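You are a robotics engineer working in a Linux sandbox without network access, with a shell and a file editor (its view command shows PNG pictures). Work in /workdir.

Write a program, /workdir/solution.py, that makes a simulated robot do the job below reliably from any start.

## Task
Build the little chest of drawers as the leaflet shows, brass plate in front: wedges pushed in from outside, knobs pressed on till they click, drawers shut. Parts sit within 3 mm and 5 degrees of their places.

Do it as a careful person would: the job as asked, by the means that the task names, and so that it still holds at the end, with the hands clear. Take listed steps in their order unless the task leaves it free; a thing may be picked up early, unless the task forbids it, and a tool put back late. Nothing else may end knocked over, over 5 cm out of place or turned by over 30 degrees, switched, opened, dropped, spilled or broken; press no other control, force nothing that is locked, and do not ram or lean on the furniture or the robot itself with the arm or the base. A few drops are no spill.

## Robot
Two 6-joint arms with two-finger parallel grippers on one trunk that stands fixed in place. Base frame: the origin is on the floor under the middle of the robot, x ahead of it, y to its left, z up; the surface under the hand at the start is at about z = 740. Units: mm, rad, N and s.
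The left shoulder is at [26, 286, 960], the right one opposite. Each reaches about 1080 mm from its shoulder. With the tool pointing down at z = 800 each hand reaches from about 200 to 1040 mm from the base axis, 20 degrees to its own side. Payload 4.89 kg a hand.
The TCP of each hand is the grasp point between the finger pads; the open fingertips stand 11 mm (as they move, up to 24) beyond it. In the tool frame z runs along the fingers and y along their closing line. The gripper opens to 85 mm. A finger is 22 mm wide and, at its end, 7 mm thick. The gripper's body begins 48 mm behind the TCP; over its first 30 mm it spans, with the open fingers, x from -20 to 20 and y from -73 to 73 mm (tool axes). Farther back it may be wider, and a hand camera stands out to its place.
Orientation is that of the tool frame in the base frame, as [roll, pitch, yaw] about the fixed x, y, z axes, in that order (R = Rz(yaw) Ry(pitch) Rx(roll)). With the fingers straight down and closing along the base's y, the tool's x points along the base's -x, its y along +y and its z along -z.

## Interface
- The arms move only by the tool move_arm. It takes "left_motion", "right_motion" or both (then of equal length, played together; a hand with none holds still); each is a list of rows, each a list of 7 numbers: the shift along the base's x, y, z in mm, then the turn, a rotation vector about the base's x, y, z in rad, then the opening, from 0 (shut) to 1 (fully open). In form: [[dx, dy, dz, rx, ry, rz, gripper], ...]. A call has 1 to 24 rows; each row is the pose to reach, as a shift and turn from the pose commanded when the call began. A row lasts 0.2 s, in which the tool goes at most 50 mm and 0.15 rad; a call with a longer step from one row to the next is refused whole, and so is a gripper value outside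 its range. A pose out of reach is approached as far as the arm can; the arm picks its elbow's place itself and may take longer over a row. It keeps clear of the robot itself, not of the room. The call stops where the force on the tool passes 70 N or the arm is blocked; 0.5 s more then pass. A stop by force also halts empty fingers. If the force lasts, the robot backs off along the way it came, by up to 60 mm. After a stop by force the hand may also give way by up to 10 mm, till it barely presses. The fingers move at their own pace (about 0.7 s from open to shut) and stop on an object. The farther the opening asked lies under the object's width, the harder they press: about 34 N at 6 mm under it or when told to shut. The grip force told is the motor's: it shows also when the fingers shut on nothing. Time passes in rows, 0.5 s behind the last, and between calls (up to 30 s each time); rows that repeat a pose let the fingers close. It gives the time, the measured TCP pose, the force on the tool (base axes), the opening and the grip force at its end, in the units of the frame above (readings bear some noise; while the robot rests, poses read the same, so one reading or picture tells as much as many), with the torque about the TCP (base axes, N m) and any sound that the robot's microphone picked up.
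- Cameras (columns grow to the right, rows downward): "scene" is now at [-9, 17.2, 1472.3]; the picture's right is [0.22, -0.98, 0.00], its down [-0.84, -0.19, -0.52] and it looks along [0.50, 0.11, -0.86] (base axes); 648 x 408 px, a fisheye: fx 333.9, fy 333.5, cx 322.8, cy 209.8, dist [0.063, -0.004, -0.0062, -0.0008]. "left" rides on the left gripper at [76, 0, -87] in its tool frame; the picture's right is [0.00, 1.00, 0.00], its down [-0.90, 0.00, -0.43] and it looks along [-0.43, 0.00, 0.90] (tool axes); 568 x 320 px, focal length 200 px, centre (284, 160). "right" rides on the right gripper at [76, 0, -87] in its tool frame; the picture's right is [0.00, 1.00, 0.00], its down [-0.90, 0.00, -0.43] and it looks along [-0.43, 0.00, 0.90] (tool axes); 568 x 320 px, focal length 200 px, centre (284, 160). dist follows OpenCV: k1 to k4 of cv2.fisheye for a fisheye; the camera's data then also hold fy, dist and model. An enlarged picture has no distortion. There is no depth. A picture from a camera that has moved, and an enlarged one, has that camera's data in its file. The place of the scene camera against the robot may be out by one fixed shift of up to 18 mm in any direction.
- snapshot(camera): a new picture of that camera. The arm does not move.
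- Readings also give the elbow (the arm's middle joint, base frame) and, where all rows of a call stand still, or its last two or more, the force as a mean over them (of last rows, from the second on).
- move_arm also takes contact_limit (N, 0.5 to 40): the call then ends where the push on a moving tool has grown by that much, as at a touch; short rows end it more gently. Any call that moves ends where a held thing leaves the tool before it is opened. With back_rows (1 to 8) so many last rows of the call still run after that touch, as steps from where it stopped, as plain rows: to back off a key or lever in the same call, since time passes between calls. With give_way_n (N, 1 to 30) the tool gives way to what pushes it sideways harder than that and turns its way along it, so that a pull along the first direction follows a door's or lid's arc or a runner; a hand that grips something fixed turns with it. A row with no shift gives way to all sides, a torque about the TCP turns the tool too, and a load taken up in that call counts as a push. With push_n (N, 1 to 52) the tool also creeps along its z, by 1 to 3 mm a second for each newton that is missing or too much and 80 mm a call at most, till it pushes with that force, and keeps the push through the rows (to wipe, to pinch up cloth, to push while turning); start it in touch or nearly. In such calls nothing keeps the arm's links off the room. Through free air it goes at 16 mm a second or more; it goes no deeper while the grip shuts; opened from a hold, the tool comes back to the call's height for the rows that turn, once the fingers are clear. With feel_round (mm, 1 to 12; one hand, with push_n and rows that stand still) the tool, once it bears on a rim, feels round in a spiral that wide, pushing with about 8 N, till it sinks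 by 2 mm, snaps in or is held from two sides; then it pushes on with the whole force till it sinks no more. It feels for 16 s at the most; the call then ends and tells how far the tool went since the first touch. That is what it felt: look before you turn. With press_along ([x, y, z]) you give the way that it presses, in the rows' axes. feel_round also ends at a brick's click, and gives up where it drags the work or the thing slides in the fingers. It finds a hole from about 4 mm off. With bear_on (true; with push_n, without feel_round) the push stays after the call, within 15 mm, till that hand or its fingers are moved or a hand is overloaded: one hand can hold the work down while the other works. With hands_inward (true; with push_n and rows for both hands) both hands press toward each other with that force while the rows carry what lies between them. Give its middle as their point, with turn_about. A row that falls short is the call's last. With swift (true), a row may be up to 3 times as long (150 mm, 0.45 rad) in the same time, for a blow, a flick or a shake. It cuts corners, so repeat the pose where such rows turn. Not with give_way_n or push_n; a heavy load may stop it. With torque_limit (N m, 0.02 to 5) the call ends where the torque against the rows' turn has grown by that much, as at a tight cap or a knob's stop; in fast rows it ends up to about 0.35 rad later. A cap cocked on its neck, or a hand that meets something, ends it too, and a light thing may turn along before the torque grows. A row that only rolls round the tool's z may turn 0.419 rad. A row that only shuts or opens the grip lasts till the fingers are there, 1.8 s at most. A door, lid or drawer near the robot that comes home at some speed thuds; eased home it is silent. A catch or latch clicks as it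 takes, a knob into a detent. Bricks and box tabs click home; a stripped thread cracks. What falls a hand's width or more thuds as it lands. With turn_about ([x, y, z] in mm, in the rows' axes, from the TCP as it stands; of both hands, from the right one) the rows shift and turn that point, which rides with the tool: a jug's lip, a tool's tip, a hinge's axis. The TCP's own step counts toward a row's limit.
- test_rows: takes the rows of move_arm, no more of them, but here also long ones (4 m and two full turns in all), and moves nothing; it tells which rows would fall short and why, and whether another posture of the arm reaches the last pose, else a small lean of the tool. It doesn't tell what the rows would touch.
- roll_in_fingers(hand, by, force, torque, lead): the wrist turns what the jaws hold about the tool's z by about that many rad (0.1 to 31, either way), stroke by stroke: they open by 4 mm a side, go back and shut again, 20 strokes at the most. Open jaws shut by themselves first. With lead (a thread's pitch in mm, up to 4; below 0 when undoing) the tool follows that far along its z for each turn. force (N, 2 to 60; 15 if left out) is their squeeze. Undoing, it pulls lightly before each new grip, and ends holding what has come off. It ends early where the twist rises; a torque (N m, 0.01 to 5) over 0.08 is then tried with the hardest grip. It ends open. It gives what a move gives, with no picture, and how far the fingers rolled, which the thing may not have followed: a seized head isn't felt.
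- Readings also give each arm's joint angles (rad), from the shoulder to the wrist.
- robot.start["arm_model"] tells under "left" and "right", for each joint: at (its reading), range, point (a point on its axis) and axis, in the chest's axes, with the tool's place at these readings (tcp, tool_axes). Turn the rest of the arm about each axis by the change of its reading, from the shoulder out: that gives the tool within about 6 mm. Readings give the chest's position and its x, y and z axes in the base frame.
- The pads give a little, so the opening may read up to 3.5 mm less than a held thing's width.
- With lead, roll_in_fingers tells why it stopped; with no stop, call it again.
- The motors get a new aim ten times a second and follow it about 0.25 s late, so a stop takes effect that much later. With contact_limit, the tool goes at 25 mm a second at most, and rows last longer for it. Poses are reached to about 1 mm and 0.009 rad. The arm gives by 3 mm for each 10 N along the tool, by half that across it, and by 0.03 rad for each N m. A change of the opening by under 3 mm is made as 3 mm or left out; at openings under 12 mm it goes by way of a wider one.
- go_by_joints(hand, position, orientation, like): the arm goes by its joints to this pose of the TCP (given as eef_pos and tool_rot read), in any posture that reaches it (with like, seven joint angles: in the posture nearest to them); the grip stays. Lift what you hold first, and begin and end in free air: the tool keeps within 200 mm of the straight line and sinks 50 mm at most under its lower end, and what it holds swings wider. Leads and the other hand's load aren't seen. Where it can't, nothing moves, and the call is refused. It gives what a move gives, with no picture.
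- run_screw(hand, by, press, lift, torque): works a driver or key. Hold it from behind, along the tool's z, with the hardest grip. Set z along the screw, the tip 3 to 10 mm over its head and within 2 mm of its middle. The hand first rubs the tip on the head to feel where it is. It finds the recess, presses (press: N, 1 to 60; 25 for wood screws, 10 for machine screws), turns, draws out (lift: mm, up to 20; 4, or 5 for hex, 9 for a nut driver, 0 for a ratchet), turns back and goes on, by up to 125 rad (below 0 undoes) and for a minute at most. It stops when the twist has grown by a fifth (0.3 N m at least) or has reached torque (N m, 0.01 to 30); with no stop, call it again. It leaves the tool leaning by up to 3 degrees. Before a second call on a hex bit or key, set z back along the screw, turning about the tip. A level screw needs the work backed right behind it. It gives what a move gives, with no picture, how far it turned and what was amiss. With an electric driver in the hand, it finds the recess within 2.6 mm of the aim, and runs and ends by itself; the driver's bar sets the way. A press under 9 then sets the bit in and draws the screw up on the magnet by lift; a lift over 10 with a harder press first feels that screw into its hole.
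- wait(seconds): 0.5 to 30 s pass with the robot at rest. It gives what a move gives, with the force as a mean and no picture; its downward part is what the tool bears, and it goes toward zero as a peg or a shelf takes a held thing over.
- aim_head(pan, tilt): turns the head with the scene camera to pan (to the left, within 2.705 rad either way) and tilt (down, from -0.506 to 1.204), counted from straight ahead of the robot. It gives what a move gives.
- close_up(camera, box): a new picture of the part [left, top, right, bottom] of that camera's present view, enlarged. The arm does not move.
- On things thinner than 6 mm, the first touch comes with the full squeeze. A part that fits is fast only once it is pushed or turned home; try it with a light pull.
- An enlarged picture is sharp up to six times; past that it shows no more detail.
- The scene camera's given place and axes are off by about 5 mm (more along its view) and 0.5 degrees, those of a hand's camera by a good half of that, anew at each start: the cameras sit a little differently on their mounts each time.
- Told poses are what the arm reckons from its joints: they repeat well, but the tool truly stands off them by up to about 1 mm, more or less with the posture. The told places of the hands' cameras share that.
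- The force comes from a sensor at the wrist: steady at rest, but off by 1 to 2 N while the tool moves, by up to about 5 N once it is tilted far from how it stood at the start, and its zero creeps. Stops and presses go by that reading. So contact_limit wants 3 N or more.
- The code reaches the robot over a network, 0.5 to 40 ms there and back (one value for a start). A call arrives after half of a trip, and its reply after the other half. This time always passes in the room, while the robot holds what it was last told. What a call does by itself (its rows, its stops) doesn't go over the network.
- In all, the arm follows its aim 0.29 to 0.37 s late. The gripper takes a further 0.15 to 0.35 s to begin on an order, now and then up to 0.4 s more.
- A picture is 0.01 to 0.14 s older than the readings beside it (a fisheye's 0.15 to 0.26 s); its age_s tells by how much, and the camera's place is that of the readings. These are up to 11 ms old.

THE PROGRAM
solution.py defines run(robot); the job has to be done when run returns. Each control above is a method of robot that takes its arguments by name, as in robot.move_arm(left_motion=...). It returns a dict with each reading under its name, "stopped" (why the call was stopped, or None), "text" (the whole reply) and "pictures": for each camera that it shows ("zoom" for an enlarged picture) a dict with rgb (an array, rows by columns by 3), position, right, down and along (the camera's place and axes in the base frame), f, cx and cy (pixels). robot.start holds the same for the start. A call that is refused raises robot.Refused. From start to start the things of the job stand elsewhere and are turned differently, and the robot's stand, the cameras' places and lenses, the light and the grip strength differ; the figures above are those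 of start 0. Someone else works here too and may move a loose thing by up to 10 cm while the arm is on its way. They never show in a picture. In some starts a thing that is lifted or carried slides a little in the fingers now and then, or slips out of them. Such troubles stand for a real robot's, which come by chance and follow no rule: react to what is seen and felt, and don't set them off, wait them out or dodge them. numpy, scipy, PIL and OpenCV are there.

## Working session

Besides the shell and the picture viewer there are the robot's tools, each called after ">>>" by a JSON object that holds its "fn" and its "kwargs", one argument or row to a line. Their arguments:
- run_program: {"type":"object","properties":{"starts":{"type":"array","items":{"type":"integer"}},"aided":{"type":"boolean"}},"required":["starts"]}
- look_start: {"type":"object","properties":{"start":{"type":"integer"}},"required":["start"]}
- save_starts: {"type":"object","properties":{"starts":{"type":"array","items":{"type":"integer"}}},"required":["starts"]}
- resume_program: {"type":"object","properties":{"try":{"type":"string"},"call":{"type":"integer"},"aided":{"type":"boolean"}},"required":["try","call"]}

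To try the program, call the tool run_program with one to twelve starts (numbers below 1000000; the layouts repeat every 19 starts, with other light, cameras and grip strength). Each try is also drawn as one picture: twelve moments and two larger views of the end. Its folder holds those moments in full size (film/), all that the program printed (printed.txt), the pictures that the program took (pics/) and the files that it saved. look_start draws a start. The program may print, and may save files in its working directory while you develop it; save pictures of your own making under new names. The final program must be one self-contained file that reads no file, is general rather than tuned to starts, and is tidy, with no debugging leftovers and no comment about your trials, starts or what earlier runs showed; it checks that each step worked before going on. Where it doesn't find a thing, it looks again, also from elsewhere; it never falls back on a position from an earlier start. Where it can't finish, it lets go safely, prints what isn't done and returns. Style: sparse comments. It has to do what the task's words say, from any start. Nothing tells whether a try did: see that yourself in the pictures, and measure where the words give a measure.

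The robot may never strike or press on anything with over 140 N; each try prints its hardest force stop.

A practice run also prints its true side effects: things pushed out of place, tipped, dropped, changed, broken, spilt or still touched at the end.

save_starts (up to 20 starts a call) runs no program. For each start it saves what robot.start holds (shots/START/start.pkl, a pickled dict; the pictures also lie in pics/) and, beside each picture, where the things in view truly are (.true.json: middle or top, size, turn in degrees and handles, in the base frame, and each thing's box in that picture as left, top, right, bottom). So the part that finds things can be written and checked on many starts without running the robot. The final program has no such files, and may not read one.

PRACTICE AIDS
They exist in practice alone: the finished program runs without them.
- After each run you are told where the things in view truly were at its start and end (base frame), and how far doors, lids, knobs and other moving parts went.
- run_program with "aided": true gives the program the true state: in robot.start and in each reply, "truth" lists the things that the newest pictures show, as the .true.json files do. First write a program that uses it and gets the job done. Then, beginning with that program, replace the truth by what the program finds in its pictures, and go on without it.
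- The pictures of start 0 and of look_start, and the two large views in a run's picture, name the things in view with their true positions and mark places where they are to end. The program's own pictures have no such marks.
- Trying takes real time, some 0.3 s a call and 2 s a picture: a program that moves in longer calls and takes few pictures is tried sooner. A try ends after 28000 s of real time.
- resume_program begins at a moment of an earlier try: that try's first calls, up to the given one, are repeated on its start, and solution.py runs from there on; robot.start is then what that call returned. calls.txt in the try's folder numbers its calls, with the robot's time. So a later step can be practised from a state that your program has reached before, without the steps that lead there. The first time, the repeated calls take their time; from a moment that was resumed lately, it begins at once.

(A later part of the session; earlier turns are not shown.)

>>> {"fn": "run_program", "kwargs": {
  "starts": [8,10],
  "aided": true
}}

```text
start 8: the program ran to its end; ended at 867 s after 466 calls; force stops 0; side effects: chest wedge0 is still touched; picture: runs/017_start8/film.png
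truly, at the start (base frame, mm): chest plinth middle [659.0, 116.0, 749.0], turned -135.0 degrees; left chest side middle [943.0, 275.0, 813.0], turned -136.0 degrees; right chest side middle [857.0, 192.0, 813.0], turned -136.0 degrees; chest partition middle [900.0, 233.0, 796.0], turned -136.0 degrees; chest backboard middle [957.0, 174.0, 789.0], turned -136.0 degrees; chest shelf middle [308.0, -78.0, 744.0], turned 134.0 degrees; chest shelf middle [424.0, -157.0, 744.0], turned -130.0 degrees; chest cover board middle [759.0, 338.0, 757.0], turned -143.0 degrees; tusk wedge middle [683.0, -7.0, 747.0], turned 138.0 degrees; tusk wedge middle [610.0, -161.0, 747.0], turned -163.0 degrees; small drawer middle [477.0, 110.0, 758.0], turned -134.0 degrees; small drawer middle [425.0, -19.0, 758.0], turned -153.0 degrees; small drawer middle [539.0, -1.0, 758.0], turned -115.0 degrees; small drawer middle [510.0, -106.0, 758.0], turned -125.0 degrees; drawer knob middle [509.0, -210.0, 763.0], turned -144.0 degrees; drawer knob middle [531.0, -241.0, 763.0], turned -144.0 degrees
truly, at the end (base frame, mm): chest plinth middle [595.0, 45.0, 749.0], turned -131.0 degrees; left chest side middle [638.0, 93.0, 809.0], turned -131.0 degrees; right chest side middle [553.0, -3.0, 809.0], turned -132.0 degrees; chest partition middle [591.0, 49.0, 792.0], turned -131.0 degrees; chest backboard middle [624.0, 20.0, 797.0], turned -131.0 degrees; chest shelf middle [308.0, -78.0, 744.0], turned 134.0 degrees; chest shelf middle [424.0, -157.0, 744.0], turned -130.0 degrees; chest cover board middle [595.0, 45.0, 857.0], turned -131.0 degrees; tusk wedge middle [345.0, 449.0, 1079.0], turned 0.0 degrees; tusk wedge middle [637.0, 93.0, 859.0], turned -131.0 degrees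; small drawer middle [477.0, 110.0, 758.0], turned -134.0 degrees; small drawer middle [425.0, -19.0, 758.0], turned -153.0 degrees; small drawer middle [507.0, -34.0, 758.0], turned -131.0 degrees; small drawer middle [510.0, -106.0, 758.0], turned -125.0 degrees; drawer knob middle [509.0, -210.0, 763.0], turned -144.0 degrees; drawer knob middle [531.0, -241.0, 763.0], turned -144.0 degrees
 glide:1178 < settle:1185 < feel_in:1202 < insert:1918 < mount:2026
      TRUE [608.0, 60.0, 749.0] -131.0 left s[-63.8, 0.2, 51.0] right [63.8, -0.2, 51.0] partit[-0.4, -5.6, 34.0] backbo[-0.2, 38.3, 39.0] cover [0.0, 0.0, 99.0] tusk w[-62.4, 0.1, 101.0]
      TRUE [608.0, 60.0, 749.0] -131.0 left s[-63.8, 0.2, 51.0] right [63.8, -0.2, 51.0] partit[-0.4, -5.6, 34.0] backbo[-0.2, 38.3, 39.0] cover [0.0, 0.0, 99.0] tusk w[-62.4, 0.1, 101.0]
      TRUE [608.0, 60.0, 749.0] -131.0 left s[-63.8, 0.2, 51.0] right [63.8, -0.2, 51.0] partit[-0.4, -5.6, 34.0] backbo[-0.2, 38.3, 39.0] cover [0.0, 0.0, 99.0] tusk w[-62.4, 0.1, 101.0]
      TRUE [608.0, 60.0, 749.0] -131.0 left s[-63.8, 0.2, 51.0] right [63.8, -0.2, 51.0] partit[-0.4, -5.6, 34.0] backbo[-0.2, 38.3, 39.0] cover [0.0, 0.0, 99.0] tusk w[-62.4, 0.1, 101.0]
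missing {} gone ['drawer']
== call 438 clock 804.9 real 1306 cpu 141: wedge
  watch 22 [-0.75 -0.73 -0.72]
      TRUE [608.0, 60.0, 749.0] -131.0 left s[-63.8, 0.2, 51.0] right [63.8, -0.2, 51.0] partit[-0.4, -5.6, 34.0] backbo[-0.2, 38.3, 39.0] cover [0.0, 0.0, 99.0] tusk w[-108.5, -0.2, 101.0] tusk w[-62.4, 0.1, 101.0]
      TRUE [608.0, 60.0, 749.0] -131.0 left s[-63.8, 0.2, 51.0] right [63.8, -0.2, 51.0] partit[-0.4, -5.6, 34.0] backbo[-0.2, 38.3, 39.0] cover [0.0, 0.0, 99.0] tusk w[-108.5, -0.2, 101.0] tusk w[-62.4, 0.1, 101.0]
   fit plinth 1 304 0.69
   fit plinth 0 155 0.56
   fit wedge 1 0 0.0
   fit wedge 0 107 0.75
  measure [ 1.6  1.3  1.1  1.1 -1.   0.3] [-0.3 -1.1 -0.6] [-0.7 -0.4 -0.8]
   feel [ 9.01 10.22 -0.3 ] [ 0.4 -1.1  4.6]
  entered 0 False 13.0 [-13.62   0.15  -0.27] [ 0.4 -1.1  4.6]
  watch 21 [-0.74 -0.72 -0.71]
      TRUE [595.0, 45.0, 749.0] -131.0 left s[-64.4, 1.0, 51.0] right [63.8, -0.2, 51.0] partit[-0.4, -5.6, 34.0] backbo[-0.2, 38.3, 39.0] cover [-0.8, -0.7, 99.0] tusk w[-63.1, -0.5, 101.0]
      TRUE [595.0, 45.0, 749.0] -131.0 left s[-64.4, 1.0, 51.0] right [63.8, -0.2, 51.0] partit[-0.4, -5.6, 34.0] backbo[-0.2, 38.3, 39.0] cover [-0.8, -0.7, 99.0] tusk w[-63.1, -0.5, 101.0]
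   fit plinth 1 286 0.31
   fit plinth 0 131 0.49
   fit wedge 1 0 0.0
   fit wedge 0 110 0.76
  measure [ 1.4  1.5  1.9 -0.5  0.5 -0. ] [-12.9 -14.    0.2] [0. 0. 0.]
  steady [ 0.56  0.76 -1.28] [-5.1 -3.2 32. ] 20.0
Setback: the wedge slipped out of the left hand
  AT call 460 Failed follow:1170 < settle:1190 < feel_in:1202 < insert:1918 < mount:2026
Not done: wedge, wedge, shelf, shelf, drawer, drawer, drawer, drawer, knob, knob, knob, knob

start 10: the program ran to its end; ended at 971 s after 560 calls; force stops 0; side effects: chest wedge1 on the floor; picture: runs/017_start10/film.png
truly, at the start (base frame, mm): chest plinth middle [623.0, 55.0, 749.0], turned 114.0 degrees; left chest side middle [905.0, 250.0, 813.0], turned -113.0 degrees; right chest side middle [858.0, 140.0, 813.0], turned -113.0 degrees; chest partition middle [882.0, 195.0, 796.0], turned -113.0 degrees; chest backboard middle [957.0, 163.0, 789.0], turned -113.0 degrees; chest shelf middle [390.0, -188.0, 744.0], turned 59.0 degrees; chest shelf middle [656.0, -388.0, 744.0], turned 144.0 degrees; chest cover board middle [786.0, 338.0, 757.0], turned 38.0 degrees; tusk wedge middle [719.0, -117.0, 747.0], turned 41.0 degrees; tusk wedge middle [645.0, -188.0, 747.0], turned 72.0 degrees; small drawer middle [426.0, 19.0, 758.0], turned -140.0 degrees; small drawer middle [364.0, -29.0, 758.0], turned -130.0 degrees; small drawer middle [542.0, -70.0, 758.0], turned -147.0 degrees; small drawer middle [504.0, -162.0, 758.0], turned -130.0 degrees; drawer knob middle [470.0, -221.0, 747.0], turned -118.0 degrees; chest leaflet middle [909.0, -157.0, 873.0], turned -132.0 degrees
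truly, at the end (base frame, mm): chest plinth middle [667.0, 102.0, 749.0], turned -70.0 degrees; left chest side middle [646.0, 162.0, 809.0], turned -70.0 degrees; right chest side middle [689.0, 42.0, 809.0], turned -71.0 degrees; chest partition middle [662.0, 101.0, 792.0], turned -70.0 degrees; chest backboard middle [703.0, 115.0, 797.0], turned -70.0 degrees; chest shelf middle [390.0, -188.0, 744.0], turned 59.0 degrees; chest shelf middle [656.0, -388.0, 744.0], turned 144.0 degrees; chest cover board middle [667.0, 102.0, 857.0], turned -70.0 degrees; tusk wedge middle [646.0, 160.0, 859.0], turned -70.0 degrees; tusk wedge middle [210.0, 437.0, 27.0], turned 6.0 degrees; small drawer middle [426.0, 19.0, 758.0], turned -140.0 degrees; small drawer middle [364.0, -29.0, 758.0], turned -130.0 degrees; small drawer middle [542.0, -70.0, 758.0], turned -147.0 degrees; small drawer middle [504.0, -162.0, 758.0], turned -130.0 degrees; drawer knob middle [470.0, -221.0, 747.0], turned -118.0 degrees; drawer knob middle [500.0, -278.0, 763.0], turned -137.0 degrees
ackbo[0.1, 38.3, 39.0] cover [0.0, 0.0, 99.0] tusk w[-61.7, 0.1, 101.0]
      TRUE [667.0, 102.0, 749.0] -70.0 left s[-63.6, 0.8, 51.0] right [63.9, 0.2, 51.0] partit[-0.8, -5.0, 34.0] backbo[0.1, 38.3, 39.0] cover [0.0, 0.0, 99.0] tusk w[-61.7, 0.1, 101.0]
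      TRUE [667.0, 102.0, 749.0] -70.0 left s[-63.6, 0.8, 51.0] right [63.9, 0.2, 51.0] partit[-0.8, -5.0, 34.0] backbo[0.1, 38.3, 39.0] cover [0.0, 0.0, 99.0] tusk w[-61.7, 0.1, 101.0]
missing {} gone []
== call 548 clock 953.7 real 1426 cpu 149: wedge
Setback: there is no way to take the wedge
  AT call 548 Failed fetch:1889 < mount:2024
      TRUE [667.0, 102.0, 749.0] -70.0 left s[-63.6, 0.8, 51.0] right [63.9, 0.2, 51.0] partit[-0.8, -5.0, 34.0] backbo[0.1, 38.3, 39.0] cover [0.0, 0.0, 99.0] tusk w[-61.7, 0.1, 101.0]
      TRUE [667.0, 102.0, 749.0] -70.0 left s[-63.6, 0.8, 51.0] right [63.9, 0.2, 51.0] partit[-0.8, -5.0, 34.0] backbo[0.1, 38.3, 39.0] cover [0.0, 0.0, 99.0] tusk w[-61.7, 0.1, 101.0]
      TRUE [667.0, 102.0, 749.0] -70.0 left s[-63.6, 0.8, 51.0] right [63.9, 0.2, 51.0] partit[-0.8, -5.0, 34.0] backbo[0.1, 38.3, 39.0] cover [0.0, 0.0, 99.0] tusk w[-61.7, 0.1, 101.0]
      TRUE [667.0, 102.0, 749.0] -70.0 left s[-63.6, 0.8, 51.0] right [63.9, 0.2, 51.0] partit[-0.8, -5.0, 34.0] backbo[0.1, 38.3, 39.0] cover [0.0, 0.0, 99.0] tusk w[-61.7, 0.1, 101.0]
missing {} gone ['wedge']
== call 554 clock 962.9 real 1446 cpu 155: wedge
Setback: there is no way to take the wedge
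  AT call 554 Failed fetch:1889 < mount:2024
      TRUE [667.0, 102.0, 749.0] -70.0 left s[-63.6, 0.8, 51.0] right [63.9, 0.2, 51.0] partit[-0.8, -5.0, 34.0] backbo[0.1, 38.3, 39.0] cover [0.0, 0.0, 99.0] tusk w[-61.7, 0.1, 101.0]
      TRUE [667.0, 102.0, 749.0] -70.0 left s[-63.6, 0.8, 51.0] right [63.9, 0.2, 51.0] partit[-0.8, -5.0, 34.0] backbo[0.1, 38.3, 39.0] cover [0.0, 0.0, 99.0] tusk w[-61.7, 0.1, 101.0]
      TRUE [667.0, 102.0, 749.0] -70.0 left s[-63.6, 0.8, 51.0] right [63.9, 0.2, 51.0] partit[-0.8, -5.0, 34.0] backbo[0.1, 38.3, 39.0] cover [0.0, 0.0, 99.0] tusk w[-61.7, 0.1, 101.0]
      TRUE [667.0, 102.0, 749.0] -70.0 left s[-63.6, 0.8, 51.0] right [63.9, 0.2, 51.0] partit[-0.8, -5.0, 34.0] backbo[0.1, 38.3, 39.0] cover [0.0, 0.0, 99.0] tusk w[-61.7, 0.1, 101.0]
missing {} gone []
== call 560 clock 970.6 real 1466 cpu 160: wedge
Setback: there is no way to take the wedge
  AT call 560 Failed fetch:1889 < mount:2024
Not done: wedge, wedge, shelf, shelf, drawer, drawer, drawer, drawer, knob, knob, knob, knob
```

```bash
cd /workdir; grep -v TRUE runs/017_start8/printed.txt | cut -c1-170
```

```text
missing {} gone []
lens left 4 [ 2.52  0.46 -4.44 -0.19 -0.06 -0.21] [659.57 116.17 758.11] 1.01
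lens right 4 [ 0.69 -0.71 -8.08 -0.14  0.28  0.06] [659.   115.11 758.09] 2.2
site 6.65 []
site at [656. 116. 758.] -131.83
take plinth left 0.02 [659.   115.11 758.09]
  inspect plinth 0.72 526 [ 0.48  1.04  0.42  0.01 -0.04 -0.1 ]
  at grasp [-0.32  0.05 -0.41] [-0.6  0.  -0.1]
  width 51.6 [-0.1  0.1  1.1]
   feel [-0.22  0.3   2.39] [ 0.5 -0.3 -1.7]
  down 0.45 [ 0.5 -0.3 -1.7]
  inspect plinth 0.78 531 [-0.05  0.09  0.62 -0.04 -0.03  0.09]
== call 57 clock 117.7 real 158 cpu 31: left side
take left side left 0.93 [944.98 273.89 761.11]
  inspect left side 0.64 209 [-1.65  0.76  0.86  0.05 -0.01 -0.12]
  at grasp [0.1  0.35 0.24] [ 0.7 -0.4  0.7]
  width 11.9 [ 0.8 -0.6  0.7]
  watch 22 [-1.52 -1.49 -1.42]
   fit plinth 1 424 0.75
   fit plinth 0 493 0.73
   fit left side 1 485 0.71
   fit left side 0 193 0.81
  measure [ 0.  -0.5  0.4 -0.2 -0.2 -0. ] [-0.1  0.3 -0.2] [-0.2 -0.6 -1.2]
   feel [-0.05  0.53  1.46] [-0.6 -0.5  2.5]
  entered 0 True 0.0 [-0.37 -0.39  1.46] [-0.6 -0.5  2.5]
   fit plinth 1 354 0.77
   fit plinth 0 477 0.75
   fit left side 1 473 0.72
   fit left side 0 209 0.78
  measure [-0.  -0.5 -0.1 -0.   0.  -0.1] [-0.2 -0.3 -0.1] [-0.2 -0.5 -1. ]
  sits [-0.36 -0.07 -0.08 -0.01 -0.06 -0.19]
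== call 83 clock 156.6 real 230 cpu 35: right side
take right side left 0.24 [856.7  191.19 762.06]
  inspect right side 0.66 173 [0.09 0.39 0.22 0.01 0.01 0.08]
  at grasp [-0.36  0.36  0.11] [-0.2  0.3  1.7]
  width 11.9 [ 0.1 -0.5  1.4]
  watch 29 [-1.21 -1.19 -1.13]
   fit plinth 1 897 0.69
   fit plinth 0 779 0.68
   fit right side 1 297 0.47
   fit right side 0 173 0.68
  measure [-0.7  0.1 -9.4  0.2  0.5  0.2] [0.4 0.6 0.4] [-1.  -0.4 -1. ]
Setback: the left hand was stopped: it fell short
  AT call 104 Failed follow:1174 < settle:1190 < feel_in:1202 < insert:1918 < mount:2026
missing {} gone []
== call 114 clock 209.5 real 310 cpu 46: right side
  watch 33 [-1.19 -1.16 -1.14]
   fit plinth 1 802 0.67
   fit plinth 0 784 0.7
   fit right side 1 301 0.76
   fit right side 0 156 0.83
  measure [ 1.1 -1.8 -5.9 -0.9 -0.6 -0.3] [ 0.1 -0.4 -0.1] [-0.8 -0.7 -1.2]
   feel [-0.57 -0.47  1.7 ] [-0.7  0.7  5.1]
  entered 0 True 0.0 [ 0.73 -0.11  1.7 ] [-0.7  0.7  5.1]
   fit plinth 1 708 0.73
   fit plinth 0 636 0.66
   fit right side 1 282 0.78
   fit right side 0 161 0.79
  measure [-0.2 -0.1  0.1 -0.1  0.1 -0.1] [-0.  -0.1  0.1] [-0.8 -0.5 -1.4]
  sits [ 0.46 -0.11  0.26  0.   -0.03 -0.38]
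== call 129 clock 242.3 real 368 cpu 52: partition
take partition left 0.43 [899.95 232.79 761.41]
  inspect partition 0.73 148 [-0.04  0.29  0.54  0.02 -0.03 -0.15]
  at grasp [0.3  0.16 0.34] [0.  0.2 0.5]
  width 11.9 [-0.4  0.4  1.8]
  watch 25 [-1.41 -1.34 -1.27]
   fit plinth 1 1024 0.73
   fit plinth 0 1009 0.68
   fit partition 1 290 0.66
   fit partition 0 138 0.85
  measure [-0.4  0.2  0.8  0.2 -0.1  0.2] [-0.4 -0.1  0.3] [-0.2 -0.5 -1.6]
   feel [-0.32  0.57  1.1 ] [ 0.6 -0.1  2.9]
  entered 0 True 0.0 [-0.21 -0.61  1.1 ] [ 0.6 -0.1  2.9]
   fit plinth 1 871 0.7
   fit plinth 0 1002 0.66
   fit partition 1 220 0.66
   fit partition 0 145 0.88
  measure [ 0.1 -0.2  0.1  0.2 -0.3 -0.1] [-0.4  0.4  0. ] [-0.3 -0.8 -1.6]
  sits [ 0.05  0.02 -0.36  0.01  0.15  0.07]
== call 153 clock 283.5 real 428 cpu 57: back
take back left 2.03 [958.62 174.39 749.11]
  inspect back 0.74 130 [-1.86  0.2  -0.09  0.    0.01  0.18]
  at grasp [-0.07  0.06  0.12] [-0.3  0.3  0. ]
  width 6.1 [0.1 0.1 0.1]
  watch 3 [-0.85 -0.82 -0.74]
   fit plinth 1 1237 0.65
   fit plinth 0 900 0.68
   fit back 1 228 0.75
   fit back 0 116 0.81
  measure [ 0.2 -0.4  1.   0.1 -0.2  0. ] [ 0.5 -0.5 -0.8] [-1.1 -0.4 -0.9]
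   feel [ 0.09 -0.06  1.38] [-0.1  0.9  3.9]
  entered 0 True 0.0 [-0.02  0.11  1.38] [-0.1  0.9  3.9]
   fit plinth 1 910 0.74
   fit plinth 0 778 0.73
   fit back 1 74 0.84
   fit back 0 78 0.9
  measure [-0.1 -0.1  0.5 -0.3  0.  -0.2] [ 0.1 -0.1 -0. ] [-1.2 -0.6 -0.7]
  sits [-0.17 -0.2   0.4   0.02  0.06 -0.19]
== call 179 clock 331.4 real 491 cpu 63: cover
take cover left 0.08 [758.97 338.81 740.41]
  inspect cover 0.7 356 [-0.12 -0.55 -0.1   0.06 -0.   -0.07]
  at grasp [ 0.24 -0.82 -0.23] [ 0.1 -0.4  0.5]
  width 15.9 [-0.2 -0.1  0.3]
  watch 14 [-1.33 -1.33 -1.31]
   fit plinth 1 839 0.64
   fit plinth 0 55 0.27
   fit cover 1 435 0.73
   fit cover 0 252 0.75
  measure [ 0.3 -0.2 -4.4  0.1 -0.1 -0.1] [-1.  -0.2 -0.2] [ 0.7 -1.1  0.1]
   feel [0.48 0.13 1.54] [1. 0. 2.]
  entered 0 True 0.0 [-0.42  0.28  1.54] [1. 0. 2.]
   fit plinth 1 590 0.69
   fit plinth 0 178 0.69
   fit cover 1 423 0.67
   fit cover 0 263 0.68
  measure [-0.1 -0.1  0.2  0.   0.1 -0. ] [0.6 0.2 0.3] [-0.1 -1.3  0.2]
  sits [ 0.21 -0.11 -0.02 -0.12 -0.02 -0.26]
== call 203 clock 373.7 real 551 cpu 68: wedge
take wedge left 1.06 [ 609.43 -160.86  739.72]
  inspect wedge 0.79 174 [ 0.32  0.2   0.28 -0.01 -0.05  1.  ]
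  at grasp [-0.13 -0.59 -0.32] [-0.5 -0.4  0. ]
  width 13.9 [-0.6 -0.6  1. ]
  watch 21 [-0.51 -0.5  -0.48]
   fit plinth 1 334 0.63
   fit plinth 0 150 0.72
   fit wedge 1 141 0.65
   fit wedge 0 105 0.76
  measure [ 0.   0.6  0.3  0.  -0.   0.3] [-0.9 -0.   0.3] [ 0.5 -0.  -1.4]
   feel [-0.25  0.4  -0.13] [ 1.1 -0.6  0.8]
  entered 0 True 13.0 [-0.13 -0.45 -0.12] [ 1.1 -0.6  0.8]
   fit plinth 1 317 0.58
   fit plinth 0 135 0.68
   fit wedge 1 57 0.85
   fit wedge 0 83 0.59
  measure [ 0.1  0.1 -0.5  0.6 -0.4 -0.3] [ 0.3  0.3 -0.4] [-0.  -0.4 -0.8]
  seen [-12.7   -0.45   1.18  -0.2    0.61  -0.13]
   fit plinth 1 317 0.6
   fit plinth 0 267 0.69
   fit wedge 1 92 0.8
   fit wedge 0 116 0.8
  measure [ 0.3 -0.9 -1.6 -0.2  0.  -0.1] [-0.1 -0.4 -0.1] [-0.1 -0.1 -0.6]
  sits [-12.52   0.09  -0.23  -0.04   0.5   -0.17]
  steady [ 0.7   0.13 -0.57] [-4.7 -2.1 32.1] 20.0
   press 2.78
   press 2.56
   press 2.8
   press 0.72
  pushed (10, 0) [-1.83  0.68 -0.68] [0.5 0.4 0.8]
   fit plinth 0 139 0.74
   fit wedge 0 6 0.0
Setback: the wedge is not where it was
  AT call 245 Failed measure:1651 < seat:1973 < mount:2028
missing {} gone []
== call 255 clock 468.2 real 699 cpu 79: wedge
take wedge left 1.93 [682.54  -7.64 739.8 ]
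  inspect wedge 0.8 154 [-0.02  0.9   0.05 -0.02 -0.05  0.17]
  at grasp [ 0.09 -0.25  0.03] [0.4 0.3 0.3]
  width 13.9 [0.9 0.6 0.2]
  watch 21 [-0.54 -0.52 -0.51]
   fit plinth 1 336 0.53
   fit plinth 0 149 0.56
   fit wedge 1 143 0.57
   fit wedge 0 122 0.69
  measure [-0.2  0.2  0.8  0.2 -0.2  0.1] [ 0.1 -0.5  0.1] [ 0.8 -0.9  0. ]
   feel [ 0.06 -0.41  0.23] [2.5 1.  0.4]
  entered 0 True 13.0 [0.27 0.32 0.23] [2.5 1.  0.4]
   fit plinth 1 228 0.47
   fit plinth 0 173 0.53
   fit wedge 1 106 0.51
   fit wedge 0 120 0.67
  measure [ 0.2  0.4  0.2  0.6 -0.5 -0.1] [-19.8 -23.2   0.6] [ 0.  -1.6  0.1]
  seen [-43.84  -0.02   0.89  -0.16   0.59  -0.31]
  watch 15 [-0.84 -0.8  -0.77]
   fit plinth 1 348 0.56
   fit plinth 0 99 0.5
   fit wedge 1 169 0.57
   fit wedge 0 105 0.73
  measure [ 0.1  0.3  0.2 -0.8  0.6 -0.1] [ 2.1  2.2 -0.4] [-0.1 -1.9 -0.4]
  steady [ 0.97  0.61 -1.48] [-4.8 -1.8 30.9] 20.0
Setback: the left hand was stopped: it fell short
  AT call 290 Failed follow:1174 < glide:1178 < settle:1185 < feel_in:1202 < insert:1918 < mount:2026
missing {} gone ['wedge']
== call 302 clock 550.8 real 845 cpu 90: wedge
  watch 22 [-0.78 -0.75 -0.75]
   fit plinth 1 315 0.54
   fit plinth 0 149 0.54
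   fit wedge 1 0 0.0
   fit wedge 0 105 0.82
  measure [ 1.9  1.7  1.1  1.1 -1.   0.3] [-0.5 -1.3 -0.2] [ 0.8 -1.3 -0.3]
   feel [ 9.82 12.46 -0.25] [ 0.8 -0.2  4.6]
  entered 0 False 13.0 [-15.84  -0.92  -0.19] [ 0.8 -0.2  4.6]
  watch 21 [-0.79 -0.75 -0.75]
   fit plinth 1 279 0.61
   fit plinth 0 127 0.48
   fit wedge 1 50 0.35
   fit wedge 0 122 0.73
  measure [-2.9 -3.2 -2.7 -1.4  1.3  0. ] [-11.3 -12.4   0.1] [-1.2  1.7 -2.3]
  steady [ 0.53  0.46 -1.33] [-5.2 -1.7 31.5] 20.0
Setback: the left hand was stopped: it fell short
  AT call 323 Failed follow:1174 < glide:1178 < settle:1185 < feel_in:1202 < insert:1918 < mount:2026
missing {} gone ['drawer', 'wedge']
   feel [-0.38  0.17  3.15] [ 0.1 -1.2  0.8]
  down 1.19 [ 0.1 -1.2  0.8]
  inspect wedge 0.81 154 [ 0.45 -1.13 -0.03 -0.04 -0.04 -0.06]
== call 346 clock 637.0 real 1004 cpu 103: wedge
take wedge right 3.41 [682.97  -7.87 739.83]
  inspect wedge 0.82 156 [-0.53 -1.08  0.24 -0.02 -0.02  0.09]
  at grasp [-0.36  0.57  0.31] [-0.1 -0.3 -0.3]
  width 13.9 [-0.2 -0.1  0. ]
Setback: no free way for the right hand
  AT call 359 Failed path:1053 < route:1471 < travel:1474 < insert:1902 < mount:2026
missing {} gone []
== call 367 clock 674.1 real 1067 cpu 111: wedge
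Setback: no free way for the right hand
  AT call 367 Failed path:1053 < route:1471 < travel:1474 < insert:1902 < mount:2026
missing {} gone []
== call 373 clock 683.9 real 1096 cpu 119: wedge
Setback: no free way for the right hand
  AT call 373 Failed path:1053 < route:1471 < travel:1474 < insert:1902 < mount:2026
missing {} gone []
   feel [0.52 0.33 1.8 ] [-1.2 -0.2  3.9]
  down -0.23 [-1.2 -0.2  3.9]
  inspect wedge 0.79 156 [ 0.57  0.4   0.25 -0.03 -0.03  0.13]
== call 390 clock 719.0 real 1153 cpu 129: wedge
take wedge left 3.91 [683.01  -8.56 740.32]
  inspect wedge 0.82 154 [ 0.75  0.69 -0.1  -0.03 -0.03 -0.15]
  at grasp [-0.29  0.72  0.11] [0.1 0.1 0.2]
  width 13.9 [0.2 0.  0.6]
  watch 22 [-0.48 -0.48 -0.47]
   fit plinth 1 376 0.63
   fit plinth 0 155 0.57
   fit wedge 1 177 0.64
   fit wedge 0 96 0.7
  measure [-0.   0.1  0.7  0.4 -0.4  0. ] [ 0.3 -0.1 -0. ] [-0.3 -0.5 -1.1]
   feel [ 0.15  0.81 -0.38] [1.4 0.3 0.6]
  entered 0 True 13.0 [-0.71 -0.42 -0.38] [1.4 0.3 0.6]
   fit plinth 1 281 0.55
   fit plinth 0 179 0.54
   fit wedge 1 125 0.56
   fit wedge 0 96 0.65
  measure [ 0.2 -0.   0.2  0.4 -0.3 -0.2] [-18.9 -22.3   1. ] [-1.1 -0.9 -2. ]
  seen [-43.26   0.36  -0.19  -0.     0.27  -0.45]
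  watch 17 [-0.52 -0.51 -0.46]
   fit plinth 1 280 0.71
   fit plinth 0 127 0.49
   fit wedge 1 120 0.73
   fit wedge 0 105 0.72
  measure [-0.3  0.5 -0.2 -1.   0.8  0.4] [ 1.5  2.1 -0.6] [-0.8 -1.2 -1.2]
  steady [ 0.31  0.77 -1.7 ] [-5.8 -0.7 30.6] 20.0
Setback: the left hand was stopped: it fell short
  AT call 427 Failed follow:1174 < glide:1178 < settle:1185 < feel_in:1202 < insert:1918 < mount:2026
missing {} gone ['drawer']
== call 438 clock 804.9 real 1306 cpu 141: wedge
  watch 22 [-0.75 -0.73 -0.72]
   fit plinth 1 304 0.69
   fit plinth 0 155 0.56
   fit wedge 1 0 0.0
   fit wedge 0 107 0.75
  measure [ 1.6  1.3  1.1  1.1 -1.   0.3] [-0.3 -1.1 -0.6] [-0.7 -0.4 -0.8]
   feel [ 9.01 10.22 -0.3 ] [ 0.4 -1.1  4.6]
  entered 0 False 13.0 [-13.62   0.15  -0.27] [ 0.4 -1.1  4.6]
  watch 21 [-0.74 -0.72 -0.71]
   fit plinth 1 286 0.31
   fit plinth 0 131 0.49
   fit wedge 1 0 0.0
   fit wedge 0 110 0.76
  measure [ 1.4  1.5  1.9 -0.5  0.5 -0. ] [-12.9 -14.    0.2] [0. 0. 0.]
  steady [ 0.56  0.76 -1.28] [-5.1 -3.2 32. ] 20.0
Setback: the wedge slipped out of the left hand
  AT call 460 Failed follow:1170 < settle:1190 < feel_in:1202 < insert:1918 < mount:2026
Not done: wedge, wedge, shelf, shelf, drawer, drawer, drawer, drawer, knob, knob, knob, knob
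```

```bash
cd /workdir && wc -l src/*.py solution.py && ls runs | tail -8 && grep -v TRUE runs/017_start10/printed.txt | cut -c1-220 | head -300
```

```text
    87 src/a_base.py
    99 src/a_dev.py
   138 src/b_shapes.py
    81 src/c_parts.py
   216 src/d_vision.py
   272 src/e_find.py
   160 src/f_arm.py
   197 src/g_hand.py
   164 src/h_grasp.py
   432 src/i_crew.py
   250 src/j_job.py
  2096 solution.py
  4192 total
012_start13
012_start8
013_start13
014_start13
015_start13
016_start13
017_start10
017_start8
missing {} gone []
lens left 4 [-1.25  2.98 -2.12  0.05  0.09  0.27] [623.1   54.94 758.01] 1.28
lens right 4 [ 1.35 -3.08 -4.87 -0.02  0.1   0.16] [622.59  55.18 758.03] 1.23
site 2.59 []
site at [656. 128. 758.] -70.56
take plinth left 0.38 [622.59  55.18 758.03]
  inspect plinth 0.79 521 [ 0.23 -0.3   0.15  0.   -0.1   0.21]
  at grasp [ 0.08 -0.14 -0.31] [ 0.3  0.7 -0.2]
  width 51.7 [-1.2  0.5  1.8]
   feel [ 0.41 -0.24  2.19] [-0.2  0.2 -1.8]
  down 0.24 [-0.2  0.2 -1.8]
  inspect plinth 0.77 526 [ 0.22 -0.6  -0.09 -0.05  0.1   0.43]
== call 57 clock 125.2 real 174 cpu 32: left side
take left side left 0.41 [903.16 250.44 760.3 ]
  inspect left side 0.69 203 [ 2.23 -0.31  0.96  0.03  0.08  0.11]
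  at grasp [0.16 0.44 0.64] [-0.3  0.5 -0.2]
  width 12.0 [0.3 0.8 0. ]
  watch 15 [-1.25 -1.21 -1.17]
   fit plinth 1 477 0.83
   fit plinth 0 477 0.77
   fit left side 1 477 0.75
   fit left side 0 183 0.79
  measure [-0.7 -0.4  1.  -0.1  0.1 -0. ] [ 0.2 -0.1  0.1] [-0.6  0.5 -0.4]
   feel [-0.35 -0.47  1.73] [-0.1  0.9  1.8]
  entered 0 True 0.0 [ 0.32 -0.49  1.73] [-0.1  0.9  1.8]
   fit plinth 1 363 0.84
   fit plinth 0 442 0.78
   fit left side 1 475 0.74
   fit left side 0 195 0.82
  measure [-0.2  0.5 -0.1 -0.  -0.  -0.1] [-0.2  0.1 -0. ] [-0.6  0.3 -0.4]
  sits [ 0.18 -0.47  0.13 -0.05 -0.12 -0.39]
== call 80 clock 158.4 real 234 cpu 35: right side
take right side left 0.33 [859.28 138.6  761.48]
  inspect right side 0.63 159 [-0.78  0.97  0.45  0.03  0.06 -0.02]
  at grasp [ 0.65 -0.08  0.15] [0.1 0.3 0.3]
  width 12.0 [-0.2  0.4  0.6]
  watch 16 [-1.16 -1.05 -0.81]
   fit plinth 1 774 0.77
   fit plinth 0 689 0.74
   fit right side 1 423 0.7
   fit right side 0 150 0.76
  measure [-0.1  0.7 -0.1  0.3  0.2 -0. ] [-1.1  0.  -0.1] [-0.7 -0.1  0.1]
   feel [0.3  0.13 1.67] [-0.3  1.2  3.6]
  entered 0 True 0.0 [-0.01  0.32  1.67] [-0.3  1.2  3.6]
   fit plinth 1 702 0.75
   fit plinth 0 603 0.73
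   fit right side 1 432 0.67
   fit right side 0 159 0.76
  measure [-0.   0.3 -0.2  0.4  0.1  0.1] [ 0.3  0.1 -0. ] [-0.9 -0.2  0. ]
  sits [-0.11 -0.2  -0.02 -0.19  0.28  0.03]
== call 108 clock 203.0 real 293 cpu 43: partition
take partition left 0.32 [882.25 194.17 760.49]
  inspect partition 0.73 128 [ 0.3   0.53  0.19  0.03  0.01 -0.15]
  at grasp [-0.44  0.61 -0.79] [-0.5  0.5  0. ]
  width 12.0 [-0.1  0.9  0.1]
  watch 17 [-1.04 -1.03 -1.  ]
   fit plinth 1 1046 0.71
   fit plinth 0 923 0.7
   fit partition 1 278 0.7
   fit partition 0 128 0.86
  measure [-0.9 -0.2  1.2  0.1 -0.1 -0.1] [ 0.4 -0.3  0.7] [-0.7 -0.4 -0.8]
   feel [-0.02  0.46  1.12] [-0.2  0.9  2.5]
  entered 0 True 0.0 [-0.44  0.13  1.12] [-0.2  0.9  2.5]
   fit plinth 1 843 0.71
   fit plinth 0 929 0.7
   fit partition 1 258 0.77
   fit partition 0 134 0.87
  measure [-0.3 -0.2  0.3  0.1  0.  -0. ] [-0.4 -0.2  0.1] [-0.3 -0.2 -0.9]
  sits [-0.42  0.34 -0.19  0.1   0.05  0.22]
== call 135 clock 245.1 real 355 cpu 48: back
  rearrange rack inf 0.94 1.39
take rack left 1.39 [881.14 195.11 761.91]
  inspect rack 0.78 424 [0.63 0.1  0.57 0.04 0.   0.  ]
  at grasp [-0.21  0.02 -0.34] [0.1 0.4 0.6]
  width 46.4 [ 0.4 -0.4  0.6]
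  dragged [ 0.22  0.37  0.5  -0.01 -0.14  0.28] [ 1.5 -0.5  3.2]
  inspect rack 0.82 423 [-0.27 -0.03 -0.24  0.03  0.02 -0.05]
take back left 0.93 [912.72 145.45 748.68]
  inspect back 0.74 130 [-1.96  0.83 -0.04 -0.01 -0.04  0.31]
  at grasp [ 0.17  0.11 -0.89] [-0.1  0.7 -0.1]
  width 6.1 [-0.3  0.5  0.4]
  watch 29 [-1.1  -1.1  -1.07]
   fit plinth 1 1096 0.76
   fit plinth 0 687 0.66
   fit back 1 208 0.75
   fit back 0 95 0.77
  measure [-0.1  1.2  0.5  1.5  0.1  0.1] [ 0.2  0.3 -0.5] [-0.3  0.1 -0.2]
Setback: the back has shifted too far in the fingers
  AT call 165 Failed insert:1913 < mount:2026
missing {} gone []
   feel [-0.46 -0.33  3.85] [-0.1  0.7  0.4]
   feel [ 0.53 -0.19  3.75] [0.3 0.8 0.7]
   feel [0.35 0.24 3.75] [-0.4  0.3  0.8]
   feel [-0.32  0.68  3.75] [-0.5  0.6  0.4]
   feel [ 0.11 -0.34  3.75] [-0.2  1.1  0.5]
   feel [ 0.57 -0.18  3.55] [0.2 0.9 1.7]
   feel [0.22 0.33 4.05] [0.1 0.1 0.2]
   feel [0.39 0.54 3.65] [-0.3  1.   0.6]
   feel [-0.   -0.7   3.66] [0.5 0.8 0.4]
  down 1.65 [0.5 0.8 0.4]
  inspect back 0.78 128 [-1.37 -0.2  -0.03  0.01 -0.03  0.03]
== call 224 clock 401.3 real 580 cpu 72: back
take back left 2.86 [909.39 146.07 748.6 ]
  inspect back 0.76 128 [ 0.31  0.17  0.01 -0.   -0.02 -0.04]
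  at grasp [-0.19 -1.15 -0.45] [ 0.   1.1 -0.2]
  width 6.1 [-0.1  0.6 -0.3]
  watch 29 [-1.1  -1.09 -1.06]
   fit plinth 1 1088 0.76
   fit plinth 0 698 0.67
   fit back 1 174 0.73
   fit back 0 93 0.83
  measure [-0.6  0.9  1.3  1.   0.3 -0.1] [ 0.2 -0.3 -0.3] [-0.6  0.3  0.3]
Setback: the back has shifted too far in the fingers
  AT call 240 Failed insert:1913 < mount:2026
missing {} gone []
   feel [0.68 0.51 4.19] [-0.5  1.   1.1]
   feel [ 0.37  0.74 19.29] [ 0.2  0.7 -1.3]
   feel [ 0.09 -0.03  3.99] [0.  0.3 0.5]
   feel [ 0.12 -0.48  4.19] [0.  0.1 0.1]
   feel [-0.05  0.6   4.29] [0.6 1.  0.2]
   feel [-0.49  0.15 19.79] [-0.6  0.3  0.8]
   feel [-0.05 -0.44  3.89] [0.1 0.9 0.8]
   feel [-0.07  0.28  4.18] [0.1 0.2 1.4]
   feel [-0.26 -0.06  3.89] [0.1 0.7 0.8]
  down 1.78 [0.1 0.7 0.8]
  inspect back 0.78 128 [-2.35  0.07  0.01  0.03  0.01  0.04]
== call 298 clock 512.9 real 738 cpu 81: back
take back left 4.82 [907.35 146.31 748.62]
  inspect back 0.78 128 [ 0.06  0.07  0.19  0.02 -0.   -0.03]
  at grasp [-0.21  0.2  -0.12] [-0.4  0.5  0. ]
  width 6.1 [0.  0.1 0. ]
  watch 29 [-1.11 -1.1  -1.07]
   fit plinth 1 1122 0.77
   fit plinth 0 695 0.65
   fit back 1 209 0.74
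   fit back 0 90 0.87
  measure [-0.2  0.9  1.1  1.3  0.2  0.1] [ 0.3  0.  -0. ] [-0.8  0.1 -0.2]
Setback: the back has shifted too far in the fingers
  AT call 310 Failed insert:1913 < mount:2026
missing {} gone []
   feel [-0.14  0.28  4.11] [-0.5  0.6  0.7]
   feel [-0.25  0.52 19.91] [-0.2  0.7  0.6]
   feel [0.57 0.05 3.91] [-0.1  1.   0.4]
   feel [-0.   -0.51  3.71] [0.  0.4 0.8]
   feel [0.23 0.37 3.92] [0.  0.9 0.6]
   feel [ 0.39 -0.07  3.61] [-0.3  0.5  1. ]
   feel [-0.16  0.04  3.91] [0.4 1.2 0.5]
   feel [-0.09 -0.45  3.81] [-0.2  0.5  0.6]
   feel [ 0.42 -0.19  3.62] [-0.2  0.1  0.8]
  down 1.6 [-0.2  0.1  0.8]
  inspect back 0.77 126 [-0.24  0.92 -0.21 -0.04 -0.02  0.  ]
== call 357 clock 610.4 real 875 cpu 91: back
take back right 6.33 [907.16 147.3  748.59]
  inspect back 0.69 128 [ 0.57  0.47  0.56 -0.04 -0.01 -0.1 ]
  at grasp [ 0.03 -0.34 -0.12] [-1.  -0.1  0.7]
  width 6.1 [-0.9  0.2  0.5]
  watch 29 [-1.   -0.98 -0.87]
   fit plinth 1 1168 0.68
   fit plinth 0 442 0.75
   fit back 1 110 0.85
   fit back 0 62 0.78
  measure [ 1.3 -2.4  0.7  0.5  0.  -0. ] [-0.   0.3  0.1] [-0.1  0.  -0.1]
   feel [0.37 0.12 1.98] [-1.4 -0.3  5.2]
  entered 0 True 0.0 [0.01 0.39 1.98] [-1.4 -0.3  5.2]
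   fit plinth 1 1076 0.67
   fit plinth 0 476 0.75
   fit back 1 51 0.79
   fit back 0 79 0.92
  measure [-0.  -0.4 -0.4  0.2 -0.3 -0.1] [-0.1 -0.2  0.3] [-0.3  0.4 -0.4]
  sits [-0.02  0.26 -0.25  0.34  0.32  0.04]
== call 386 clock 664.5 real 953 cpu 98: cover
take cover left 0.07 [783.81 338.87 738.94]
  inspect cover 0.72 352 [ 1.88 -0.54  0.87  0.03  0.01  0.25]
  at grasp [ 0.41 -0.41  0.57] [-0.6  0.3  0.4]
  width 16.0 [-0.3  0.3  0.4]
  watch 19 [-1.34 -1.33 -1.32]
   fit plinth 1 632 0.78
   fit plinth 0 71 0.52
   fit cover 1 359 0.85
   fit cover 0 197 0.73
  measure [-0.3  0.1  0.4 -0.   0.1 -0.1] [ 0.  -0.5 -0.2] [-0.5  0.6 -0.2]
   feel [-0.24  0.28  1.66] [1.5 0.5 3. ]
  entered 0 True 0.0 [-0.34 -0.13  1.66] [1.5 0.5 3. ]
   fit plinth 1 516 0.76
   fit plinth 0 177 0.64
   fit cover 1 406 0.78
   fit cover 0 218 0.74
  measure [-0.4 -0.4 -0.2 -0.   0.2  0. ] [-0.3  0.   0.1] [-0.4  0.6 -0.2]
  sits [ 0.03 -0.3  -0.16 -0.04  0.05  0.03]
== call 413 clock 714.3 real 1015 cpu 103: wedge
take wedge left 0.51 [ 719.2  -117.26  739.67]
  inspect wedge 0.8 152 [-0.56  0.69  0.45 -0.01  0.04 -0.41]
  at grasp [ 0.06 -0.03 -0.  ] [-0.6  1.1 -0.4]
  width 14.1 [-0.8  0.7 -0.4]
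  watch 22 [-0.53 -0.52 -0.48]
   fit plinth 1 288 0.61
   fit plinth 0 141 0.65
   fit wedge 1 156 0.7
   fit wedge 0 78 0.78
  measure [ 0.3 -0.4  0.1 -0.  -0.  -0.2] [ 1.1 -0.1  0.4] [-0.4  1.  -0.5]
   feel [ 0.55  0.31 -0.27] [-1.   0.5  0.3]
  entered 0 True 13.0 [-0.1   0.62 -0.27] [-1.   0.5  0.3]
   fit plinth 1 274 0.62
   fit plinth 0 133 0.61
   fit wedge 1 87 0.65
   fit wedge 0 53 0.64
  measure [-0.4 -0.3 -0.1  0.   0.1  0. ] [-0.3  0.2 -0.3] [-1.  -0.2  0.2]
  seen [-12.69   0.37   1.27  -0.05   0.01   0.22]
   fit plinth 1 277 0.64
   fit plinth 0 212 0.67
   fit wedge 1 146 0.7
   fit wedge 0 114 0.75
  measure [-0.   0.3 -1.2  0.4 -0.5 -0.2] [-0.   0.1  0.2] [-0.9 -0.3 -0. ]
  sits [-12.92   0.41  -0.2    0.59   0.2    0.01]
  steady [-0.06  0.56 -1.27] [-5.7 -2.6 32.2] 20.0
   press 4.28
   press 3.64
   press 1.55
  pushed (10, 0) [ 0.04  0.12 -0.13] [-1.4  2.   0.5]
   fit plinth 0 94 0.79
   fit wedge 0 20 0.96
Setback: the wedge is not where it was
  AT call 454 Failed measure:1651 < seat:1973 < mount:2028
missing {} gone []
== call 463 clock 798.7 real 1164 cpu 119: wedge
take wedge left 1.17 [ 645.53 -187.98  739.87]
  inspect wedge 0.8 154 [-0.27  0.47 -0.1  -0.05  0.01 -0.1 ]
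  at grasp [-0.85 -0.54  0.81] [-0.5  0.2  0.1]
  width 14.1 [-0.6  0.3  0.2]
  watch 20 [-0.57 -0.53 -0.53]
   fit plinth 1 443 0.56
   fit plinth 0 135 0.55
   fit wedge 1 113 0.71
   fit wedge 0 80 0.81
  measure [-0.1 -0.   0.1 -0.  -0.  -0.1] [0.3 0.3 0.7] [ 0.   1.  -0.8]
   feel [-0.63  1.04  0.18] [-1.2  2.5 -0.1]
  entered 0 True 13.0 [-1.19 -0.23  0.18] [-1.2  2.5 -0.1]
   fit plinth 1 410 0.44
   fit plinth 0 173 0.47
   fit wedge 1 105 0.78
   fit wedge 0 97 0.74
  measure [ 0.1 -0.   0.1  0.7  0.2  0.2] [  9.5 -26.3   1.1] [ 0.1  0.7 -0.3]
  seen [-42.28  -0.43   0.14   0.02   0.59   0.47]
  watch 16 [-0.61 -0.55 -0.44]
   fit plinth 1 464 0.54
   fit plinth 0 92 0.41
   fit wedge 1 119 0.7
   fit wedge 0 103 0.75
  measure [-0.4  0.7  0.8 -0.3 -0.2  0.4] [-1.7  1.7 -0.3] [ 0.6 -0.  -1.3]
  steady [-0.25  0.6  -2.38] [-7.1 -2.6 32.8] 20.0
Setback: the wedge slipped out of the left hand
  AT call 501 Failed follow:1170 < glide:1178 < feel_in:1203 < insert:1918 < mount:2026
missing {} gone []
== call 512 clock 884.2 real 1317 cpu 132: wedge
take wedge left 3.74 [1084.39  573.91  741.73]
  HEARD 513 heard: thud, thud
  inspect wedge 0.21 152 [ 5.09  2.16  0.63 -0.   -0.01  2.56]
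Setback: the wedge is not where it was
  AT call 516 Failed inspect:1597 < grasp:1677 < take:1699 < fetch:1891 < mount:2024
missing {} gone ['wedge']
== call 524 clock 908.6 real 1352 cpu 137: wedge
take wedge left 3.74 [1084.2   573.89  741.68]
  inspect wedge 0.18 142 [ 5.5   2.19  0.63 -0.01  0.01  1.44]
Setback: the wedge is not where it was
  AT call 528 Failed inspect:1597 < grasp:1677 < take:1699 < fetch:1891 < mount:2024
missing {} gone []
== call 536 clock 931.1 real 1385 cpu 142: wedge
take wedge left 3.75 [1084.51  574.05  741.63]
  inspect wedge 0.19 151 [ 6.03  2.62  0.51 -0.01  0.03  2.06]
Setback: the wedge is not where it was
  AT call 540 Failed inspect:1597 < grasp:1677 < take:1699 < fetch:1891 < mount:2024
missing {} gone []
== call 548 clock 953.7 real 1426 cpu 149: wedge
Setback: there is no way to take the wedge
  AT call 548 Failed fetch:1889 < mount:2024
missing {} gone ['wedge']
== call 554 clock 962.9 real 1446 cpu 155: wedge
Setback: there is no way to take the wedge
  AT call 554 Failed fetch:1889 < mount:2024
missing {} gone []
== call 560 clock 970.6 real 1466 cpu 160: wedge
Setback: there is no way to take the wedge
  AT call 560 Failed fetch:1889 < mount:2024
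Not done: wedge, wedge, shelf, shelf, drawer, drawer, drawer, drawer, knob, knob, knob, knob
```

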